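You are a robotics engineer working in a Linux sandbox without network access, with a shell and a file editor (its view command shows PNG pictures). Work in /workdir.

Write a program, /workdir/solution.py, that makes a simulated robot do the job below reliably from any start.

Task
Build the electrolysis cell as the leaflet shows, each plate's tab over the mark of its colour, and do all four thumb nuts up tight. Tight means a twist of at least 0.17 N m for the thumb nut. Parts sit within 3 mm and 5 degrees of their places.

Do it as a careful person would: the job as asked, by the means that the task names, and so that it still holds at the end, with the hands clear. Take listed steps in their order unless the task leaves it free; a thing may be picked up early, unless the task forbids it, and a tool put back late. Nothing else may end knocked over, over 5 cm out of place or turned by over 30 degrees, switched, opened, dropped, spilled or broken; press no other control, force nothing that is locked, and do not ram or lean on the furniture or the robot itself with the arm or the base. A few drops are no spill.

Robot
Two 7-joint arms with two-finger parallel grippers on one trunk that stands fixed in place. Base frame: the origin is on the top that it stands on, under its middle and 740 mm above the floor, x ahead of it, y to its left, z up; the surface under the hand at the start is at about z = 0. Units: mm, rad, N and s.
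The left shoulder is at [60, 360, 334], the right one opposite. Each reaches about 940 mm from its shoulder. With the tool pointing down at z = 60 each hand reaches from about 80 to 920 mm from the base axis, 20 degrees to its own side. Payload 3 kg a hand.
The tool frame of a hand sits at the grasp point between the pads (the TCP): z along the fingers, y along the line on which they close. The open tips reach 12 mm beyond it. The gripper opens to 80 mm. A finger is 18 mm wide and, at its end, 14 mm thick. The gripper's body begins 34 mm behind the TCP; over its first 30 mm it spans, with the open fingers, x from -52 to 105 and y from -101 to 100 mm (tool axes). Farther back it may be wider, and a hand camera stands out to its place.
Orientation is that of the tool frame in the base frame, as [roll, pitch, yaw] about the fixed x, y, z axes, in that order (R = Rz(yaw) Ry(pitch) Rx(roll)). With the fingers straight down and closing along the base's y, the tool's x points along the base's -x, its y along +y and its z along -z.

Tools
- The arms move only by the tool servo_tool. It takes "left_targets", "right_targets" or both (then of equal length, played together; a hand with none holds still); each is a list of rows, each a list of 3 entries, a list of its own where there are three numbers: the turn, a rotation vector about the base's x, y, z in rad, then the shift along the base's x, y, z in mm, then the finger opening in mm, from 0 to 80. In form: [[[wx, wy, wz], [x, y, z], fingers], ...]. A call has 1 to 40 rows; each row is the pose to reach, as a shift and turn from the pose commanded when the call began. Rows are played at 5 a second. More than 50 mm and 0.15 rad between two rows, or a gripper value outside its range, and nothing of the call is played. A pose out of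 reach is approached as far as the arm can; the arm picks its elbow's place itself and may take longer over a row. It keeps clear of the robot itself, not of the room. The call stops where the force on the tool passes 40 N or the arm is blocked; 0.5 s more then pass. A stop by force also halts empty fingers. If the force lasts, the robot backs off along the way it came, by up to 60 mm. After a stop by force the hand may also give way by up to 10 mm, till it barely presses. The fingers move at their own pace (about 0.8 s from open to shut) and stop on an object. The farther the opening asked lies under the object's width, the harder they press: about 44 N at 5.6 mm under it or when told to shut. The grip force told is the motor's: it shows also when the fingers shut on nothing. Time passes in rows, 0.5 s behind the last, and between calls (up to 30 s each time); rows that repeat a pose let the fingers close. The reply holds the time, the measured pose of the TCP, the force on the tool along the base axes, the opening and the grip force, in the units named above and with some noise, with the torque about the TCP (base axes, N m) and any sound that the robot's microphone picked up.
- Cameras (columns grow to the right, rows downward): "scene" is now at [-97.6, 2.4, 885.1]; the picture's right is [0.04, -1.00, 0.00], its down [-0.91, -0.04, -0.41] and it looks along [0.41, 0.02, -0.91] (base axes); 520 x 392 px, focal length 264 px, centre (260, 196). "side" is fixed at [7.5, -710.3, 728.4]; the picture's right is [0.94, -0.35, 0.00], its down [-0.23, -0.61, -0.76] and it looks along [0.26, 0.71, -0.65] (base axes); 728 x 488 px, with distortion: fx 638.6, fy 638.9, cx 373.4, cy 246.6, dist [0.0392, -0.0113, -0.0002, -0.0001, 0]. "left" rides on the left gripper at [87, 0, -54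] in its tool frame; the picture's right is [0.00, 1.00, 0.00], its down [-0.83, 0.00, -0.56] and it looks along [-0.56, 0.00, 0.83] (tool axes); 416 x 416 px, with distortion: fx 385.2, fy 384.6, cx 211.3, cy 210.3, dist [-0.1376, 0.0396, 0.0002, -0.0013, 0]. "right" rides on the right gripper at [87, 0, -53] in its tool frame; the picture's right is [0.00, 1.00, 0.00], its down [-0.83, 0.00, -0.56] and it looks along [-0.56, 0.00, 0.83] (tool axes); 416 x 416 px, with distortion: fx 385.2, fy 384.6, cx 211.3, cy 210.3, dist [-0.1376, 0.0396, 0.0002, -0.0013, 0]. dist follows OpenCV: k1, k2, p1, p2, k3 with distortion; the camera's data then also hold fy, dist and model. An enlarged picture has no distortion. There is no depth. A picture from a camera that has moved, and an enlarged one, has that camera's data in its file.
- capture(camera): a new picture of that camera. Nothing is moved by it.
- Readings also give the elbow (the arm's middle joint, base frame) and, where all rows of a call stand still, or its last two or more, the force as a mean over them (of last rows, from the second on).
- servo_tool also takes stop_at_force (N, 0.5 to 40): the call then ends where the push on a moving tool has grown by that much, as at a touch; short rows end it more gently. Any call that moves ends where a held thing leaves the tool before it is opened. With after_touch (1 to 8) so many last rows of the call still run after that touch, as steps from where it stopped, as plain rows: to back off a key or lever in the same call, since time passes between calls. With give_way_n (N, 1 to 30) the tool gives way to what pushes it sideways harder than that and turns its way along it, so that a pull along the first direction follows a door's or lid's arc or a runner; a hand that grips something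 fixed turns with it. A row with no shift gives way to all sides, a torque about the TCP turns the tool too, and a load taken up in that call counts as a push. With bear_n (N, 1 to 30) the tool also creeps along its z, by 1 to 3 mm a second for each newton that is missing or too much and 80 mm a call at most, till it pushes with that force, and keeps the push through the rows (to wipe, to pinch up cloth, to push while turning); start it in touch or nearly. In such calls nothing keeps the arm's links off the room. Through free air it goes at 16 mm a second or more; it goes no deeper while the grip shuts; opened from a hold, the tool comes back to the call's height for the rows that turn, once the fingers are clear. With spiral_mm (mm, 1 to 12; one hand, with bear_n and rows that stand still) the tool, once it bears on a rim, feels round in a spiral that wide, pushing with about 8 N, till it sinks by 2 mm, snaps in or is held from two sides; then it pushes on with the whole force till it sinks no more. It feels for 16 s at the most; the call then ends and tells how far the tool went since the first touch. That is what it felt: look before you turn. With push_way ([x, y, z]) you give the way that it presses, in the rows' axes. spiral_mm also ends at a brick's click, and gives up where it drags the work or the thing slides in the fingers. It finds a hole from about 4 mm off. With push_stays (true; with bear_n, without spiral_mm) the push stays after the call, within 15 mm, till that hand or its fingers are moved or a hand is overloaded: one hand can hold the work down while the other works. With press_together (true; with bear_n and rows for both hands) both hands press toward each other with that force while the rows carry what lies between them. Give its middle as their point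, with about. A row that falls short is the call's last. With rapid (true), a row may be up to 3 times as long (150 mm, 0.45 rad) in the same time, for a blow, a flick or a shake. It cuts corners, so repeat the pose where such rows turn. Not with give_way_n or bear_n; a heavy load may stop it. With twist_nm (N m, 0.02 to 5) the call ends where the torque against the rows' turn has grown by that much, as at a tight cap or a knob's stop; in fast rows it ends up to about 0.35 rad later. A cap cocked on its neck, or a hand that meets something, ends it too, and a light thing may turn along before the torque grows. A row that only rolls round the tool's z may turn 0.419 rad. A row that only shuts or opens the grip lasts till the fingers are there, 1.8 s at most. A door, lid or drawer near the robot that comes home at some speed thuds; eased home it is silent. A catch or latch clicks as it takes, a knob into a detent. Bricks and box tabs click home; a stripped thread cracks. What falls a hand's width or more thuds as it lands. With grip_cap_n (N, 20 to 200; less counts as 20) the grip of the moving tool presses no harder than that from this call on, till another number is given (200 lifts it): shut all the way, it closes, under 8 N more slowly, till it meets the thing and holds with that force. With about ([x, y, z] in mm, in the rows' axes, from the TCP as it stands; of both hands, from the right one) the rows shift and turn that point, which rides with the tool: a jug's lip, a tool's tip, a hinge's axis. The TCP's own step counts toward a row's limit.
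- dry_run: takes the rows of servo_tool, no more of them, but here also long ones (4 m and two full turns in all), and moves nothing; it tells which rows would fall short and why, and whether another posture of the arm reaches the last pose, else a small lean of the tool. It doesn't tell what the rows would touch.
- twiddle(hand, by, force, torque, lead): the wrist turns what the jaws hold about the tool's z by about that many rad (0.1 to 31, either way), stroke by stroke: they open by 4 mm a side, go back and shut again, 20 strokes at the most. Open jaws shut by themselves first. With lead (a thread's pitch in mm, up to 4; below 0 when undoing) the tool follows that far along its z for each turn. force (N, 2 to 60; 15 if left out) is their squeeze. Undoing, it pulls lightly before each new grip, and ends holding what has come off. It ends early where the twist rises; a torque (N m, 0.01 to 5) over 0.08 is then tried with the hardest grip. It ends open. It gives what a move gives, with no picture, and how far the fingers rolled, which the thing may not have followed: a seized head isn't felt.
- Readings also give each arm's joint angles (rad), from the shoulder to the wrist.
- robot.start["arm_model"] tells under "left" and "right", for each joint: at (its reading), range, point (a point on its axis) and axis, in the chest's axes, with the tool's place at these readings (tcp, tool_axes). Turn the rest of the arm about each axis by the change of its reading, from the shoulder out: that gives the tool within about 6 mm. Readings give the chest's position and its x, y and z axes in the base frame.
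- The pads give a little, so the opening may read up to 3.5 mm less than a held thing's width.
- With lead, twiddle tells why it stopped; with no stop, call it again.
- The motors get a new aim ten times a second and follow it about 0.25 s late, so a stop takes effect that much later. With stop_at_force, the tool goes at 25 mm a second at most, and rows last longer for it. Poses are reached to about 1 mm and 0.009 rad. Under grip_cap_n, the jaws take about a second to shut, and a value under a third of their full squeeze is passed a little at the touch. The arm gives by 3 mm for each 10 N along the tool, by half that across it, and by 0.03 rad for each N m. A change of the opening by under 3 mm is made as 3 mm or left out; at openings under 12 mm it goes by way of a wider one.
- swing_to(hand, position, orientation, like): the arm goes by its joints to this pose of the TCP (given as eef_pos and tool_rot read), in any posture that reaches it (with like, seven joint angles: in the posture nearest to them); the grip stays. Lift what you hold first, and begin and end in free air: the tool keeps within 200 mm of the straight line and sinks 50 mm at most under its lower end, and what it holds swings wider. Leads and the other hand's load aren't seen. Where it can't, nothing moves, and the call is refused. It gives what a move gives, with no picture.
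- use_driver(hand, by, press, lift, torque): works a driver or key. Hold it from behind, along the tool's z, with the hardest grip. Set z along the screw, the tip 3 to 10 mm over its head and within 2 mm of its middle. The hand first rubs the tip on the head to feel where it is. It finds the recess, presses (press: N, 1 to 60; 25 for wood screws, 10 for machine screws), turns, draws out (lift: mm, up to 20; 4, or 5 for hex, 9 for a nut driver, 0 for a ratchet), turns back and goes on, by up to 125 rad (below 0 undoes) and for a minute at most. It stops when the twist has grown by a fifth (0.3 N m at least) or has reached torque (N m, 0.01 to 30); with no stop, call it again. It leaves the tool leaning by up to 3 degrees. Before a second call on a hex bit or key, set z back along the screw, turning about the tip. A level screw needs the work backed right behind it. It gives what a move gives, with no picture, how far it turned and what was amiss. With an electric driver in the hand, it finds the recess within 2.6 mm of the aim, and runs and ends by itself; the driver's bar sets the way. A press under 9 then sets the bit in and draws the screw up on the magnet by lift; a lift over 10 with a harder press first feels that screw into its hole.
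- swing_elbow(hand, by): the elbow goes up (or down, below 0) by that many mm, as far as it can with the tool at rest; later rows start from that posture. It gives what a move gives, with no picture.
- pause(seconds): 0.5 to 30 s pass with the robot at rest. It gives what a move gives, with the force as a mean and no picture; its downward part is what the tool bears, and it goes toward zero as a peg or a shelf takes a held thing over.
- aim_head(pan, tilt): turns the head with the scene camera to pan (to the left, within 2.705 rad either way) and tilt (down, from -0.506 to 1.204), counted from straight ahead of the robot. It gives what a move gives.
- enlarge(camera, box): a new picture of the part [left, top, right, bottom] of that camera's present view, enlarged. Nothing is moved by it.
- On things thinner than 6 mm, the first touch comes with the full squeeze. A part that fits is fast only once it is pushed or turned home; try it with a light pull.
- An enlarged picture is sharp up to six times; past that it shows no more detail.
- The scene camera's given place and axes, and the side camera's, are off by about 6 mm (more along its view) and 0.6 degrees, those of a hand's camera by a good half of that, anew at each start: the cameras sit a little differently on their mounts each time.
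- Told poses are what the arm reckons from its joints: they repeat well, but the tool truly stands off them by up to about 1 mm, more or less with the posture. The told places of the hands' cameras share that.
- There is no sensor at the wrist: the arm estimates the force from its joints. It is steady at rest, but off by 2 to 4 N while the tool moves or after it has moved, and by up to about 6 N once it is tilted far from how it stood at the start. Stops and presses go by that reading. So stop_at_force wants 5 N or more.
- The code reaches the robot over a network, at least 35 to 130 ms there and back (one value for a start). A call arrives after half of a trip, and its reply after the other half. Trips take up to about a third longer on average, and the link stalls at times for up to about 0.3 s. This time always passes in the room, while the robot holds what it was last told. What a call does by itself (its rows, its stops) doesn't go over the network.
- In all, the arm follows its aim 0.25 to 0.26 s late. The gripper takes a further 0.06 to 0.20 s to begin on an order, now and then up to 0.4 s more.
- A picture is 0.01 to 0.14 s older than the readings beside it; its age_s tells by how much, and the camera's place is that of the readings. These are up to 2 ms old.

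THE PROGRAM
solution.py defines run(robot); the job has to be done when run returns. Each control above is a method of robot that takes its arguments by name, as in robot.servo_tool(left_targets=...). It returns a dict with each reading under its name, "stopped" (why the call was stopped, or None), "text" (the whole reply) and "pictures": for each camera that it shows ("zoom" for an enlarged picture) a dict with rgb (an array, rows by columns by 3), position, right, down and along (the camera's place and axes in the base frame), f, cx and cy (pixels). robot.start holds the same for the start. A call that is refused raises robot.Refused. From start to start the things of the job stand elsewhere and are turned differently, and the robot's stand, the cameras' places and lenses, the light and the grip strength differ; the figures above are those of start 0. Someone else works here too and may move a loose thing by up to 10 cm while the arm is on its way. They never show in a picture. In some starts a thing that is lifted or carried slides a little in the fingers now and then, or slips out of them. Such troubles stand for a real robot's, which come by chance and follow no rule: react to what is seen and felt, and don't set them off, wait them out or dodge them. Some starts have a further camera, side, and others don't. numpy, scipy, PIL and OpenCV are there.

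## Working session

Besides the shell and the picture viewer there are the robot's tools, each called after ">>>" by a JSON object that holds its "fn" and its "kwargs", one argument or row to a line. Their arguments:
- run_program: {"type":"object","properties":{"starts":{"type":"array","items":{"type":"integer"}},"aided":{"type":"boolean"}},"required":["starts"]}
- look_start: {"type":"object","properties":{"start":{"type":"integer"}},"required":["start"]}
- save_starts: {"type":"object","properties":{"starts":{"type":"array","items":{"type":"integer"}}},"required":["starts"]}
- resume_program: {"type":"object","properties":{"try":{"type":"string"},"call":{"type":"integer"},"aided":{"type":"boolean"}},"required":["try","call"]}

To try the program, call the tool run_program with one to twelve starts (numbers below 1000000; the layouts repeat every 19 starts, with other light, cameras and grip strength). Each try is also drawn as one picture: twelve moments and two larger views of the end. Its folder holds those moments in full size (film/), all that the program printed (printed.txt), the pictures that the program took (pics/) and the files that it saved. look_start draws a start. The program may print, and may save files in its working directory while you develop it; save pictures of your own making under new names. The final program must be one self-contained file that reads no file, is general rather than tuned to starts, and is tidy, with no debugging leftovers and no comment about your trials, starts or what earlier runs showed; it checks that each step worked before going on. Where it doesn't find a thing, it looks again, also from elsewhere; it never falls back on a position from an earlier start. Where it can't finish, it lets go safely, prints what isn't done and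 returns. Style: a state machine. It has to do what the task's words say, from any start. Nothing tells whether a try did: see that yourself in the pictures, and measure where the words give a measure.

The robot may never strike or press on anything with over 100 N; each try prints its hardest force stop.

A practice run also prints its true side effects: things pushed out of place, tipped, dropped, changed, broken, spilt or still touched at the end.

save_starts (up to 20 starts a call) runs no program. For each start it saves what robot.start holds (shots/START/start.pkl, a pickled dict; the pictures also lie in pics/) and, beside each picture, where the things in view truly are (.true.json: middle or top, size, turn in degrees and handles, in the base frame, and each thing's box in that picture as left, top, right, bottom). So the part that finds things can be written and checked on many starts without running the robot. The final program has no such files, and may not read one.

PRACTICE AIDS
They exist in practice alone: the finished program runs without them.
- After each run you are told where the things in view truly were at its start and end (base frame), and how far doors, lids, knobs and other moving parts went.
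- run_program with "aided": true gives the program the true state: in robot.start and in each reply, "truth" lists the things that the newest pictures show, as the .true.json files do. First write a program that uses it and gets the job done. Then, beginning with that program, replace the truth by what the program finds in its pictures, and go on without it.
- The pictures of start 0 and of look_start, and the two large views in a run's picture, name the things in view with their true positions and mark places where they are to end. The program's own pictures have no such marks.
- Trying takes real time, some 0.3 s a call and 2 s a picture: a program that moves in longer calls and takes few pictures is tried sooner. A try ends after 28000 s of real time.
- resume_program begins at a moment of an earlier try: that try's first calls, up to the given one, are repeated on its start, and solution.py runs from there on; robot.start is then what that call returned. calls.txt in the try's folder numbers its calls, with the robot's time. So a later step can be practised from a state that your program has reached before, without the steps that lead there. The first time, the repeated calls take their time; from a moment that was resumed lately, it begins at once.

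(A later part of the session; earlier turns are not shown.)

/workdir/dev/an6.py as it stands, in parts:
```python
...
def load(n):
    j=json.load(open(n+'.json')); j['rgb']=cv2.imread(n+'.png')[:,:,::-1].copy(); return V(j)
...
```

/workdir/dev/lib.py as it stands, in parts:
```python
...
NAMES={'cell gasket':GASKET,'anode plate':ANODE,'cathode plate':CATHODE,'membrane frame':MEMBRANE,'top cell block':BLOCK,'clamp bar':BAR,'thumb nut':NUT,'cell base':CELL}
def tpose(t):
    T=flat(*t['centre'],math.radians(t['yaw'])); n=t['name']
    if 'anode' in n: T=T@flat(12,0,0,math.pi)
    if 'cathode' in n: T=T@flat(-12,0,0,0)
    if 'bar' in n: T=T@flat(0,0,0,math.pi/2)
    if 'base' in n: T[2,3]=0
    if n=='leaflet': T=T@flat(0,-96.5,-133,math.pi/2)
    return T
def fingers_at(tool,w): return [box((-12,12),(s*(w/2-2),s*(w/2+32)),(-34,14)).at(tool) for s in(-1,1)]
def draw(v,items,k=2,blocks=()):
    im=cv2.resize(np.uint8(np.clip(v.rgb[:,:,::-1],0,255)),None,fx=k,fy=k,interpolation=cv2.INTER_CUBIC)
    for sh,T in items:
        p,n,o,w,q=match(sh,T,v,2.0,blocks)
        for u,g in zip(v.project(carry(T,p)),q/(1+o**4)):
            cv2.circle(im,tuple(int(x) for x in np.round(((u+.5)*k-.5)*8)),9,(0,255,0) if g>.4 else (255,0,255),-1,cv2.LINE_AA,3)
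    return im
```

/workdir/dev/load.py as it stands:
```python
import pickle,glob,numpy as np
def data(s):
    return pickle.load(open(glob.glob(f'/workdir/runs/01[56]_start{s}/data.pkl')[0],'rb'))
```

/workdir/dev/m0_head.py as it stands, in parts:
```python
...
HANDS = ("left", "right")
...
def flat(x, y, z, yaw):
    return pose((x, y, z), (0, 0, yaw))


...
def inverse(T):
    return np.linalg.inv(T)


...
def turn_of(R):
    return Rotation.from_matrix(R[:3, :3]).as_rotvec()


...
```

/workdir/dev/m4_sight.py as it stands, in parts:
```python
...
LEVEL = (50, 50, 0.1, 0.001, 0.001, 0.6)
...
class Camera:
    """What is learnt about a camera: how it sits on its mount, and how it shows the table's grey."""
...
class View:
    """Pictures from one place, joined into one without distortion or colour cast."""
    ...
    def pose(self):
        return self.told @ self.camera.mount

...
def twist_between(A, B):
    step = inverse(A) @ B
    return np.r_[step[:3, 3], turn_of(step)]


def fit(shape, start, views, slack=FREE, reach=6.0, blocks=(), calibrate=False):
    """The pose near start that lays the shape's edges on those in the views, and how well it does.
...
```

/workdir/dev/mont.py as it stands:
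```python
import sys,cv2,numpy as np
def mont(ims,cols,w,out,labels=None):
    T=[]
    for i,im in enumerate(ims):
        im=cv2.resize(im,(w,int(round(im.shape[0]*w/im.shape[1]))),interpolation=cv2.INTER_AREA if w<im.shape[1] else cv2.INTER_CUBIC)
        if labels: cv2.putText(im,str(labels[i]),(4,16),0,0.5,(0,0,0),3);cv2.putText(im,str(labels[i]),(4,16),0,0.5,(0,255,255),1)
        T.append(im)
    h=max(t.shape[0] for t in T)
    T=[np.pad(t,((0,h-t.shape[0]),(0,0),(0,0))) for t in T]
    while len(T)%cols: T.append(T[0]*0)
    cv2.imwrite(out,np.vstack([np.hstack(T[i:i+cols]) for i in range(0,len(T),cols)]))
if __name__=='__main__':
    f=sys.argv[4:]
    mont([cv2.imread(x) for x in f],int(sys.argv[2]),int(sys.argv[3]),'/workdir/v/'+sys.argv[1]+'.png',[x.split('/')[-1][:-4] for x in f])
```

```bash
cd /workdir/dev; cat > t7.py <<'E'
from lib import *
M=pickle.load(open('mounts.pkl','rb')); R=pickle.load(open('t3.pkl','rb')); rng=np.random.default_rng(0)
ims=[];lab=[];O=[]
for s in range(1,17):
    D=data(s); cell=tpose([t for t in D[0]['truth'] if t['name']=='cell base'][0]); C={}
    def mk(d):
        c=Camera(); c.mount,c.grey=M[s,d['hand']]; return View(c,[d['pic']],fingers_at(d['tool'],d['width']))
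    for h in HANDS: C[h]=fit(CELL,cell,[mk(d) for d in D if d['tag']=='calib' and d['hand']==h],LEVEL,2)[0]
    for r in R:
        i=r['i']
        if r['s']!=s or i+2>=len(D) or not D[i+2]['tag'].startswith('held'): continue
        sh=NAMES[D[i]['part']['name']]; H0=inverse(D[i+2]['tool'])@r['T2']; H0[1,3]=0
        H0[:3,:3]=np.diag([1,-1,-1]) if H0[0,0]>0 else np.diag([-1,1,-1])
        res=[]
        for j in range(i+2,len(D)):
            d=D[j]
            if not d['tag'].startswith(('held','over')): break
            if d['width']<10: break
            v=mk(d); st=d['tool']@H0@pose(rng.normal(0,1,3)*(1.5,0,1.5),(0,rng.normal(0,.03),0))
            T,a=fit(sh,st,[v],(3,.7,3,.05,.1,.01),4); T,a=fit(sh,T,[v],(3,.7,3,.05,.1,.01),1.5); e=twist_between(d['tool']@H0,T)*(1,1,1,57,57,57)
            O.append((sh.name,a,*e)); res.append(e)
            if a<.4 or abs(e[:3]).max()>2.5 or abs(e[3:]).max()>3: print(s,j,d['tag'],round(a,2),e); ims.append(draw(v,[(sh,T)])); lab.append(f'{s} {j}')
            if d['tag'].startswith('over'):
                bl=[b.at(T) for b in sh.boxes]; K,a=fit(CELL,C[d['hand']]@flat(*rng.normal(0,1.5,2),0,rng.normal(0,.015)),[v],LEVEL,4,bl); e=twist_between(C[d['hand']],K)*(1,1,1,57,57,57)
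                O.append(('cell '+sh.name,a,*e))
                if a<.4 or abs(e[:3]).max()>1.2: print(s,j,'cell',round(a,2),e)
        if len(res)>2: O.append(('spread '+sh.name,0,*np.std(res,0)))
for n in sorted({o[0] for o in O}):
    A=np.array([o[1:] for o in O if o[0]==n]); print(n,len(A),'min a',round(A[:,0].min(),2),'med',np.median(A,0),'mad',1.48*np.median(abs(A-np.median(A,0)),0)[1:])
if ims: mont(ims[:12],4,440,'/workdir/v/a.png',lab)
E
python3 t3.py | head -8; python3 t7.py
```

```text
moved 5 20 far cell gasket
anode plate 16 a [0.44 0.66 0.77] a1 [0.6  0.68 0.79] e med [-0.2   0.03 -1.22] mad [1.21 1.03 0.53] hi-joint [ 0.17 -0.06  0.28] lo-joint [-0.06  0.02 -0.03] dt 0.09
cathode plate 16 a [0.59 0.64 0.74] a1 [0.71 0.72 0.77] e med [-0.35  0.49 -1.57] mad [0.77 0.78 0.68] hi-joint [ 0.02  0.11 -0.28] lo-joint [-0.02 -0.14  0.15] dt 0.08
clamp bar 32 a [0.34 0.53 0.82] a1 [0.6  0.77 0.82] e med [-0.14  0.07 -1.12] mad [0.76 0.62 0.65] hi-joint [ 0.03 -0.08 -0.9 ] lo-joint [-0.05  0.05 -0.22] dt 0.09
gasket 31 a [0.64 0.71 0.81] a1 [0.71 0.74 0.78] e med [-0.35  0.25 -1.03] mad [0.8  0.77 0.52] hi-joint [ 0.   0.  -0.4] lo-joint [-0.01 -0.05 -0.01] dt 0.09
membrane frame 16 a [0.67 0.77 0.82] a1 [0.78 0.81 0.83] e med [ 0.2  -0.1  -0.43] mad [0.53 0.95 0.26] hi-joint [-0.02 -0.06 -0.27] lo-joint [-0.01 -0.01  0.03] dt 0.08
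thumb nut 63 a [0.26 0.7  0.8 ] a1 [0.29 0.74 0.76] e med [-0.23 -0.01 -0.12] mad [0.67 0.64 0.52] hi-joint [-0.09 -0.02  0.  ] lo-joint [-0.03 -0.   -0.12] dt 0.08
top block 16 a [0.43 0.51 0.57] a1 [0.51 0.52 0.59] e med [-0.13 -0.21 -0.82] mad [0.55 0.66 0.47] hi-joint [-0.02  0.   -0.15] lo-joint [-0.   -0.01  0.05] dt 0.08
1 17 held anode plate 0.02 [-0.25 -0.    2.09 -1.16  0.44  0.12]
1 26 over cathode plate 0.06 [ 0.95 -0.21  2.19 -0.82  4.84 -0.11]
2 30 held clamp bar 0.6 [-0.03  1.28  2.7  -0.9   2.61  0.12]
2 49 over top cell block 0.29 [-3.45 -1.34  0.01  0.3   0.35  0.27]
2 50 held top cell block 0.45 [ 0.09  0.39 -4.66 -0.23 -0.59 -0.07]
3 46 held clamp bar 0.49 [-4.79 -0.22  0.25  0.39 -0.3   0.08]
4 14 held anode plate 0.37 [ 0.36  0.65 -0.01  0.27  0.55 -0.1 ]
5 35 held top cell block 0.25 [ 5.65  0.09  0.61  1.28 -0.52 -0.22]
5 41 held clamp bar 0.42 [-6.07 -0.51  0.94 -0.05  0.66  0.11]
5 42 over clamp bar 0.4 [-7.3   0.23  0.37  0.03  0.26  0.11]
6 16 held anode plate 0.37 [-5.42 -0.26  0.76 -0.89  0.11 -0.21]
6 51 over clamp bar 0.45 [-3.57  0.24 -0.71 -0.17  1.57  0.12]
8 41 over top cell block 0.38 [-0.3  -0.33  0.26  0.05  0.25  0.58]
14 30 cell 0.32 [-0.45 -5.11  0.   -0.    0.   -1.3 ]
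anode plate 59 min a 0.02 med [ 0.59  0.04  0.16  0.03  0.01  0.15 -0.19] mad [0.47 0.57 0.37 0.21 0.23 0.15]
cathode plate 51 min a 0.06 med [ 0.67 -0.27 -0.01  0.26  0.03  0.41 -0.04] mad [0.55 0.64 0.36 0.41 0.26 0.22]
cell anode plate 14 min a 0.67 med [ 0.7  -0.12 -0.08 -0.    0.    0.   -0.  ] mad [0.49 0.42 0.02 0.01 0.01 0.12]
cell cathode plate 13 min a 0.6 med [ 0.71 -0.04 -0.08  0.01  0.    0.    0.07] mad [0.18 0.2  0.02 0.01 0.01 0.15]
cell clamp bar 7 min a 0.75 med [ 0.81 -0.01 -0.07  0.03  0.   -0.01  0.02] mad [0.13 0.19 0.08 0.01 0.04 0.02]
cell top block 8 min a 0.32 med [ 0.71  0.02 -0.16  0.01  0.   -0.    0.  ] mad [0.33 0.28 0.01 0.01 0.01 0.15]
clamp bar 29 min a 0.4 med [ 0.63  0.06  0.02  0.31 -0.05 -0.02 -0.05] mad [0.58 0.53 0.94 0.46 1.01 0.23]
spread anode plate 14 min a 0.0 med [0.   0.47 0.23 0.23 0.1  0.1  0.05] mad [0.23 0.16 0.1  0.04 0.03 0.03]
spread cathode plate 13 min a 0.0 med [0.   0.52 0.25 0.23 0.17 0.15 0.04] mad [0.27 0.07 0.11 0.1  0.07 0.02]
spread clamp bar 7 min a 0.0 med [0.   0.51 0.21 0.8  0.32 1.23 0.08] mad [0.49 0.16 0.36 0.07 0.26 0.05]
spread top block 8 min a 0.0 med [0.   0.21 0.27 0.22 0.23 0.25 0.12] mad [0.09 0.2  0.07 0.24 0.1  0.02]
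top block 35 min a 0.25 med [ 0.51 -0.12  0.43  0.35  0.04 -0.1   0.11] mad [0.29 0.53 0.43 0.25 0.47 0.28]
```

```bash
cd /workdir/dev; cat >> m4_sight.py <<'E'


def best_fit(shape, starts, views, slack, reach, blocks=()):
    """The best of the fits from several starting poses."""
    T, _ = max((fit(shape, start, views, slack, reach, blocks) for start in starts), key=lambda found: found[1])
    return fit(shape, T, views, slack, 1.0, blocks)
E
python3 - <<'E'
s=open('t7.py').read()
s=s.replace("T,a=fit(sh,st,[v],(3,.7,3,.05,.1,.01),4); T,a=fit(sh,T,[v],(3,.7,3,.05,.1,.01),1.5);","T,a=best_fit(sh,[st@pose((x,0,z)) for x in(-6,-3,0,3,6) for z in(-3,0,3)],[v],(3,1,3,.05,.1,.02),2.5);")
s=s.replace("K,a=fit(CELL,C[d['hand']]@flat(*rng.normal(0,1.5,2),0,rng.normal(0,.015)),[v],LEVEL,4,bl);","K0=C[d['hand']]@flat(*rng.normal(0,1.5,2),0,rng.normal(0,.015)); K,a=best_fit(CELL,[K0@flat(x,y,0,0) for x in(-4,0,4) for y in(-4,0,4)],[v],LEVEL,3,bl);")
s=s.replace("if len(res)>2:","if len(res)>2 and s in(4,6): print(s,sh.name,*res)\n        if len(res)>2:")
open('t7.py','w').write(s)
E
python3 t7.py
```

```text
1 17 held anode plate 0.07 [ 4.81 -0.48  5.33 -1.54  1.88 -0.04]
1 26 over cathode plate 0.06 [ 4.17 -0.75  4.55 -0.19  5.23  0.32]
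2 30 held clamp bar 0.6 [ 0.05  1.35  2.94 -0.71  2.78  0.04]
2 49 over top cell block 0.56 [-0.22  1.08 -5.14  0.14 -0.07  0.2 ]
2 50 held top cell block 0.45 [ 0.09  0.39 -4.67 -0.22 -0.58 -0.07]
4 14 held anode plate 0.37 [ 0.37  0.64 -0.    0.27  0.54 -0.1 ]
4 anode plate [ 0.37  0.64 -0.    0.27  0.54 -0.1 ] [ 0.02  0.56  0.64  0.32  0.16 -0.12] [-1.46  0.08  0.2   0.2  -0.02 -0.09] [-0.29  0.67 -0.03  0.33  0.07 -0.22]
5 40 held clamp bar 0.57 [ 0.04 -0.51  2.57  0.41  3.01  0.04]
6 anode plate [ 0.24 -0.22 -0.23 -0.49  0.27 -0.34] [ 0.29 -0.46  0.76 -0.17  0.09 -0.21] [-0.83  0.49  0.1  -0.13  0.09 -0.21] [ 0.23 -0.22 -0.   -0.1   0.03 -0.18]
6 cathode plate [ 0.18  0.3   0.07  0.17 -0.3  -0.69] [-0.94  0.39  0.4   0.06  0.5  -0.76] [ 0.21 -0.14  0.29  0.28  0.1  -0.74] [-0.28  0.58  0.17  0.14  0.39 -1.1 ]
6 top block [-0.2   0.44  0.06 -0.03  0.22 -0.67] [ 0.06  0.64  0.36  0.15 -0.41 -0.54] [ 0.14  0.67  0.06 -0.35 -0.01 -0.89] [-0.12  0.69  0.26  0.01 -0.41 -0.68]
6 clamp bar [ 0.95 -0.03  0.72  0.34 -0.81  0.16] [ 1.52 -0.03  0.8   0.23 -0.86  0.1 ] [ 1.13  0.22 -0.91 -0.48  1.71  0.08] [ 1.06  0.31 -0.35 -0.08 -0.74  0.14]
8 41 over top cell block 0.38 [-0.29 -0.5   0.39 -0.6   0.43  0.93]
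anode plate 59 min a 0.07 med [ 0.59  0.1   0.16  0.04 -0.01  0.16 -0.2 ] mad [0.45 0.57 0.37 0.19 0.2  0.17]
cathode plate 51 min a 0.06 med [ 0.68 -0.27 -0.01  0.26 -0.05  0.39 -0.04] mad [0.6  0.65 0.36 0.34 0.3  0.26]
cell anode plate 14 min a 0.67 med [ 0.7  -0.12 -0.09 -0.01  0.    0.01  0.  ] mad [0.48 0.42 0.04 0.02 0.01 0.11]
cell cathode plate 13 min a 0.6 med [ 0.72 -0.04 -0.09  0.01  0.01  0.    0.07] mad [0.16 0.21 0.03 0.02 0.01 0.14]
cell clamp bar 7 min a 0.76 med [ 0.81 -0.01 -0.08  0.06  0.01 -0.01  0.02] mad [0.13 0.19 0.12 0.01 0.06 0.06]
cell top block 8 min a 0.64 med [ 0.71  0.02 -0.09  0.01  0.01  0.   -0.  ] mad [0.34 0.29 0.03 0.   0.01 0.15]
clamp bar 29 min a 0.57 med [ 0.64  0.27  0.01  0.26  0.14 -0.24 -0.  ] mad [0.53 0.49 0.88 0.55 0.92 0.2 ]
spread anode plate 14 min a 0.0 med [0.   0.45 0.23 0.23 0.09 0.11 0.05] mad [0.19 0.17 0.1  0.03 0.04 0.04]
spread cathode plate 13 min a 0.0 med [0.   0.43 0.26 0.23 0.18 0.15 0.03] mad [0.23 0.13 0.12 0.09 0.09 0.02]
spread clamp bar 7 min a 0.0 med [0.   0.24 0.21 0.82 0.33 1.25 0.08] mad [0.09 0.17 0.33 0.03 0.24 0.04]
spread top block 8 min a 0.0 med [0.   0.19 0.26 0.24 0.18 0.25 0.12] mad [0.04 0.18 0.07 0.18 0.12 0.04]
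top block 35 min a 0.38 med [ 0.51 -0.18  0.44  0.39  0.01 -0.1   0.12] mad [0.31 0.5  0.44 0.21 0.47 0.29]
```

View /workdir/v/a.png

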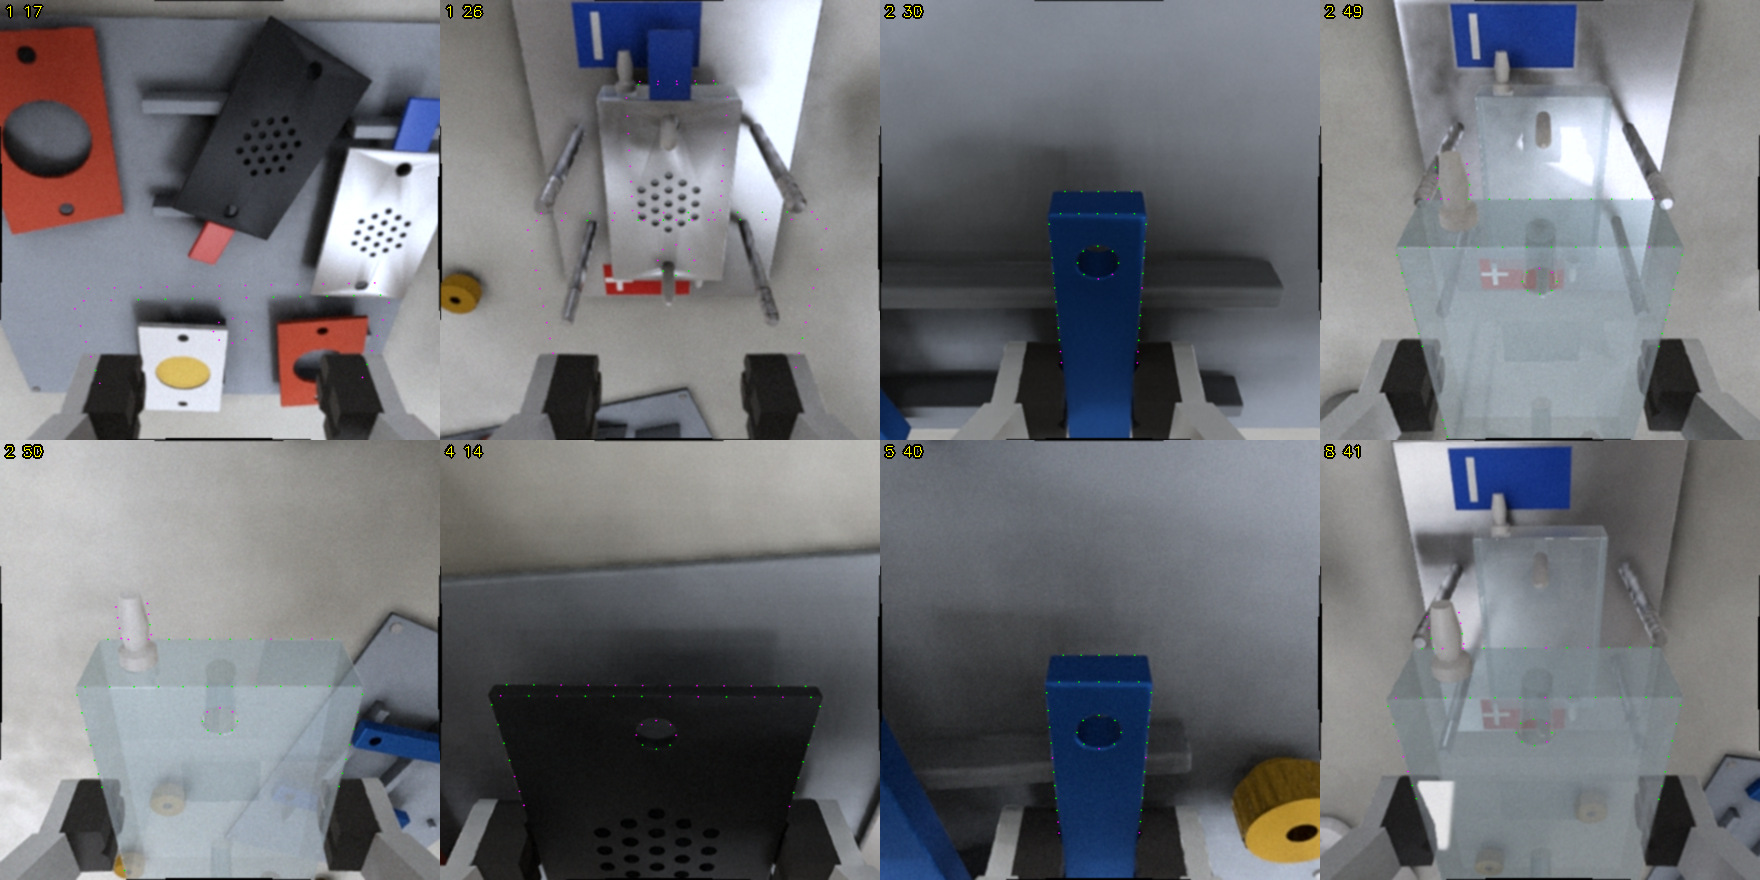

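```bash
cd /workdir/dev; python3 - <<'E'
from lib import *
M=pickle.load(open('mounts.pkl','rb'))
for s in (4,6):
    D=data(s)
    for h in HANDS:
        X=[]
        for d in D:
            if d.get('hand')==h:
                c=Camera(); v=View(c,[d['pic']]); K=inverse(d['tool'])@v.told; X.append(np.r_[K[:3,3],turn_of(K)*1e3])
                if 'anode' in d['tag']: print(d['tag'],X[-1],d['tool'][:3,3])
        print(s,h,np.mean(X,0),np.std(X,0))
E
grep -m3 -n "eef_pos" -r /workdir/runs/016_start6/calls.txt | head; head -c 1500 /workdir/runs/016_start6/calls.txt
```

```text
4 left [  86.67    0.14  -54.21 -467.43 -468.29 1520.01] [0.31 0.31 0.33 2.27 1.94 1.19]
high anode plate [  86.1     0.58  -52.64 -466.3  -466.1  1520.33] [371.1 288.3 135.1]
low anode plate [  86.22    0.87  -52.44 -465.85 -464.98 1520.25] [369.3 296.4  70.4]
held anode plate [  85.87    0.46  -52.9  -465.93 -466.29 1519.15] [369.6 295.8  23.8]
held anode plate [  86.14    0.46  -53.2  -466.37 -465.93 1520.7 ] [369.3 296.2 133.9]
over anode plate [  87.75    0.1   -52.52 -466.67 -469.95 1519.1 ] [301.3 120.1 129.8]
held anode plate [  86.47    0.68  -52.5  -466.78 -466.81 1521.39] [370.5 296.5 134.2]
4 right [  86.12    0.36  -52.69 -466.89 -466.11 1520.1 ] [0.48 0.44 0.23 1.45 1.43 1.01]
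6 left [  86.54    0.04  -53.88 -467.98 -468.1  1520.71] [0.23 0.34 0.3  1.04 1.28 1.17]
high anode plate [  86.4    -0.81  -52.8  -466.72 -468.14 1520.75] [362.4 187.1 134.4]
low anode plate [  86.9    -1.12  -52.5  -465.98 -468.17 1521.38] [359.5 195.1  70.3]
held anode plate [  86.4    -0.52  -52.9  -465.76 -468.12 1520.94] [360.2 195.1  22.9]
held anode plate [  86.3    -0.82  -53.7  -466.28 -467.39 1521.03] [359.6 195.  133.7]
over anode plate [  87.36    0.07  -53.   -467.42 -467.05 1521.77] [366.2  -7.2 129.8]
held anode plate [  86.34   -0.53  -52.83 -467.01 -469.15 1520.7 ] [360.8 195.5 134.3]
6 right [  86.58   -0.48  -52.95 -466.63 -468.18 1521.21] [0.46 0.38 0.29 1.11 1.49 1.52]
1 1.4 s servo_tool
2 4.1 s swing_to
3 6.5 s swing_to
4 6.7 s capture
5 6.8 s enlarge
6 7.0 s enlarge
7 7.1 s enlarge
8 7.3 s enlarge
9 7.4 s enlarge
10 7.6 s enlarge
11 11.9 s swing_to
12 12.0 s capture
13 16.3 s servo_tool
14 16.4 s capture
15 18.9 s servo_tool
16 19.0 s capture
17 20.3 s servo_tool
18 20.4 s capture
19 21.7 s servo_tool
20 24.6 s servo_tool
21 24.7 s capture
22 29.6 s servo_tool
23 29.7 s capture
24 32.8 s servo_tool
25 32.9 s capture
26 34.0 s servo_tool
27 34.1 s capture
28 35.2 s servo_tool
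29 37.8 s servo_tool
30 39.4 s servo_tool
31 39.5 s capture
32 40.8 s servo_tool
33 41.9 s servo_tool
34 42.0 s capture
35 45.2 s swing_to
36 45.4 s capture
37 48.6 s swing_to
38 48.7 s capture
39 50.1 s servo_tool
40 51.4 s servo_tool
41 52.5 s servo_tool
42 53.7 s servo_tool
43 54.8 s servo_tool
44 56.2 s servo_tool
45 56.4 s capture
46 57.5 s servo_tool
47 57.6 s capture
48 58.8 s servo_tool
49 59.6 s servo_tool
50 61.1 s servo_tool
51 61.3 s capture
52 62.4 s servo_tool
53 62.5 s capture
54 64.4 s servo_tool
55 66.8 s servo_tool
56 68.4 s servo_tool
57 68.5 s capture
58 69.8 s servo_tool
59 70.8 s servo_tool
60 71.0 s capture
61 74.4 s swing_to
62 74.5 s capture
63 78.0 s swing_to
64 78.1 s capture
65 79.3 s servo_tool
66 80.6 s servo_tool
67 81.6 s servo_tool
68 82.9 s servo_tool
69 83.9 s servo_tool
70 85.6 s servo_tool
71 85.8 s capture
72 89.6 s swing_to
73 89.8 s capture
74 90.8 s servo_tool
75 91.0 s capture
76 92.0 s servo_tool
77 92.9 s servo_tool
78 94.9 
```

```bash
cd /workdir/dev; cat > t8.py <<'E'
from lib import *
R=pickle.load(open('t3.pkl','rb'))
for mode in (0,1):
  A=[];S=[];P=[];L=[]
  for s in range(1,17):
    D=data(s); cell=tpose([t for t in D[0]['truth'] if t['name']=='cell base'][0])
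    for h in HANDS:
        cam=Camera(); K=[None]
        def mk(d):
            v=View(cam,[d['pic']],fingers_at(d['tool'],d['width']))
            if K[0] is None: K[0]=inverse(d['tool'])@v.told
            if mode: v.told=d['tool']@K[0]
            return v
        V=[mk(d) for d in D if d['tag']=='calib' and d['hand']==h]
        T,a=fit(CELL,cell,V,LEVEL,8,[],True); T[2,3]=0; T,a=fit(CELL,T,V,LEVEL,3,[],True); A.append(a)
        S+=[twist_between(T,fit(CELL,T,[v],STANDING,2)[0])[[0,1,2,5]]*(1,1,1,57) for v in V]
        for d in D:
            if d.get('hand')==h and d['tag'].startswith('over') and d['width']>10 and 'block' not in d['tag']: L.append(twist_between(T,fit(CELL,T,[mk(d)],STANDING,2,[box((-70,70),(-28,28),(-2,12)).at(d['tool'])])[0])[[0,1,2,5]]*(1,1,1,57))
        for r in R:
            if r['s']==s and r['n']==2 and r['a']>.6 and D[r['i']]['hand']==h and not r['tt']:
                d=D[r['i']+1]; sh=NAMES[d['part']['name']]; P.append(fit(sh,r['T'],[mk(d)],FREE,2)[0][:3,3]-r['G'][:3,3])
  mad=lambda X:1.48*np.median(abs(X-np.median(X,0)),0)
  print(mode,np.mean(A).round(3),'views',np.std(S,0),'over',np.median(L,0),mad(np.array(L)),'parts',np.median(P,0),mad(np.array(P)))
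E
python3 t8.py
```

```text
0 0.811 views [0.15 0.13 0.32 0.07] over [ 0.   -0.08  0.16 -0.02] [0.29 0.4  0.46 0.13] parts [-0.2   0.   -0.83] [0.77 0.75 0.56]
1 0.812 views [0.15 0.13 0.32 0.07] over [-0.05 -0.01  0.32 -0.01] [0.28 0.29 0.59 0.13] parts [-0.09  0.1  -0.75] [0.67 0.57 0.48]
```

```bash
cd /workdir; grep -h -i -r "refus" runs/01[56]*/printed.txt | cut -c1-400 | head; grep -h CARRY runs/01[56]*/printed.txt | cut -c1-90 | awk '{print}' | head -50 | tr '\n' ';' | cut -c1-2500; python3 - <<'E'
import pickle,numpy as np
for s in range(19):
    st=pickle.load(open(f'/workdir/shots/{s}/start.pkl','rb')); print(s,st['left_eef_pos'],st['right_eef_pos'],st['head pan, tilt'],end=' | ')
E
```

```text
Refused: it found no way there; nothing moved
    raise Trouble(f"{control} was refused: {refusal}") from refusal
<run_path>.Trouble: swing_to was refused: it found no way there; nothing moved
CARRY anode plate 3.5 [55.2, 44.4, 0.0, 0.0, 0.0] 0.9;CARRY cathode plate 8 [55.4, 55.4, 38.0, 0.0, 0.0] 0.1;CARRY anode plate 3.5 [55.2, 55.2, 55.2, 55.2, 55.2] 18.0;CARRY cathode plate 8 [55.5, 55.5, 55.5, 55.5, 55.5] 18.5;CARRY clamp bar 5 [15.3, 15.3, 15.3, 15.3, 15.3] 26.8;CARRY top cell block 5 [55.8, 55.8, 55.5, 55.5, 55.5] 26.6;CARRY anode plate 3.5 [55.1, 55.1, 55.1, 55.1, 55.1] 20.9;CARRY cathode plate 8 [55.4, 55.4, 55.4, 55.4, 55.4] 20.8;CARRY clamp bar 5 [15.3, 15.3, 15.3, 15.3, 15.3] 21.4;CARRY anode plate 3.5 [55.4, 55.4, 55.4, 55.4, 55.4] 19.0;CARRY cathode plate 8 [55.5, 55.5, 55.5, 55.5, 55.5] 18.9;CARRY anode plate 3.5 [55.1, 55.1, 55.1, 55.1, 55.1] 18.9;CARRY cathode plate 8 [55.4, 55.4, 55.4, 55.4, 55.4] 17.7;CARRY anode plate 3.5 [55.3, 55.3, 55.3, 55.3, 55.3] 18.2;CARRY anode plate 3.5 [55.3, 55.3, 55.3, 55.3, 55.3] 17.8;CARRY cathode plate 8 [55.6, 55.6,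 55.6, 55.6, 55.6] 16.3;CARRY top cell block 5 [55.6, 55.6, 55.6, 55.6, 55.6] 28.5;CARRY clamp bar 5 [15.0, 15.0, 15.0, 15.0, 15.0] 28.3;CARRY cathode plate 8 [55.4, 55.4, 55.4, 55.4, 55.4] 18.0;CARRY top cell block 5 [55.8, 55.8, 55.8, 55.8, 55.8] 31.4;CARRY anode plate 3.5 [55.4, 55.4, 55.4, 55.4, 55.4] 17.9;CARRY anode plate 3.5 [55.2, 55.2, 55.2, 55.2, 55.2] 17.5;CARRY cathode plate 8 [55.4, 55.4, 55.4, 55.4, 55.4] 18.0;CARRY top cell block 5 [55.6, 55.6, 55.6, 55.6, 55.6] 29.8;CARRY cathode plate 8 [55.5, 55.5, 55.5, 55.5, 55.5] 20.4;CARRY anode plate 3.5 [55.2, 55.2, 55.2, 55.2, 55.2] 19.7;CARRY clamp bar 5 [15.3, 15.3, 15.0, 15.0, 15.0] 24.3;CARRY anode plate 3.5 [55.2, 55.2, 55.2, 55.2, 55.2] 18.3;CARRY cathode plate 8 [55.5, 55.5, 55.5, 55.5, 55.5] 16.7;CARRY top cell block 5 [55.8, 55.8, 55.8, 55.8, 55.8] 28.1;CARRY anode plate 3.5 [55.2, 55.2, 55.2, 55.2, 55.2] 21.6;CARRY top cell block 5 [55.7, 55.7, 55.7, 55.7, 55.7] 25.9;CARRY clamp bar 5 [15.1, 15.1, 15.1, 15.1, 15.1] 29.0;CARRY anode plate 3.5 [55.4, 55.4, 55.4, 55.4, 55.4] 18.2;CARRY cathode plate 8 [55.5, 55.5, 55.5, 55.5, 55.5] 18.8;CARRY top cell block 5 [55.8, 55.7, 55.8, 55.8, 55.8] 27.1;CARRY clamp bar 5 [21.4, 0.0, 0.0] 30.3;CARRY clamp bar 5 [15.2, 15.2, 15.2, 15.2, 15.2] 26.7;CARRY anode plate 3.5 [55.3, 9.2, 0.0] 19.4;CARRY top cell block 5 [55.9, 0.0, 0.0] 17.7;CARRY clamp bar 5 [15.3, 15.3, 15.3, 15.3, 15.3] 25.1;CARRY anode plate 3.5 [55.4, 55.4, 55.4, 55.4, 55.4] 19.8;CARRY cathode plate 8 [55.8, 55.4, 55.4, 55.4, 55.4] 19.8;CARRY top cell block 5 [55.8, 55.8, 55.8, 55.8, 55.8] 24.9;CARRY anode plate 3.
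0 [615.6, 117.1, 338.8] [468.0, -347.3, 250.0] [0.04, 1.143] | 1 [520.9, 96.4, 318.3] [487.2, -274.2, 271.1] [0.113, 1.152] | 2 [590.6, 79.3, 306.5] [411.9, -388.6, 353.3] [-0.003, 1.119] | 3 [611.8, 192.4, 291.6] [595.5, -304.5, 286.1] [-0.131, 1.164] | 4 [529.0, 408.0, 338.9] [658.7, -121.3, 335.8] [0.312, 1.147] | 5 [542.4, 137.9, 281.2] [547.8, -336.9, 280.7] [0.145, 1.077] | 6 [556.0, 66.8, 351.7] [507.7, -433.0, 338.7] [0.021, 1.103] | 7 [554.1, 277.9, 257.3] [580.6, -300.5, 317.3] [0.164, 1.164] | 8 [588.6, 168.0, 321.7] [554.3, -382.1, 339.2] [-0.031, 1.105] | 9 [584.6, 314.7, 317.1] [569.6, -164.3, 292.6] [0.257, 1.189] | 10 [501.4, 307.8, 280.8] [515.4, -149.2, 295.0] [0.106, 1.121] | 11 [550.1, 238.5, 266.2] [542.2, -289.1, 341.1] [-0.012, 1.134] | 12 [617.0, 280.4, 278.6] [512.7, -212.8, 337.7] [0.152, 1.094] | 13 [683.2, 122.7, 333.0] [414.5, -360.2, 300.4] [0.024, 1.166] | 14 [520.1, 206.8, 257.3] [539.1, -206.0, 265.6] [0.171, 1.124] | 15 [592.6, 204.0, 270.1] [486.9, -275.3, 265.6] [0.113, 1.183] | 16 [546.7, 390.0, 274.5] [620.1, -79.3, 310.0] [0.379, 1.157] | 17 [550.3, 70.0, 273.5] [482.3, -467.3, 284.8] [-0.052, 1.169] | 18 [525.9, 444.3, 290.3] [554.6, -77.0, 267.7] [0.316, 1.164] | 
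```

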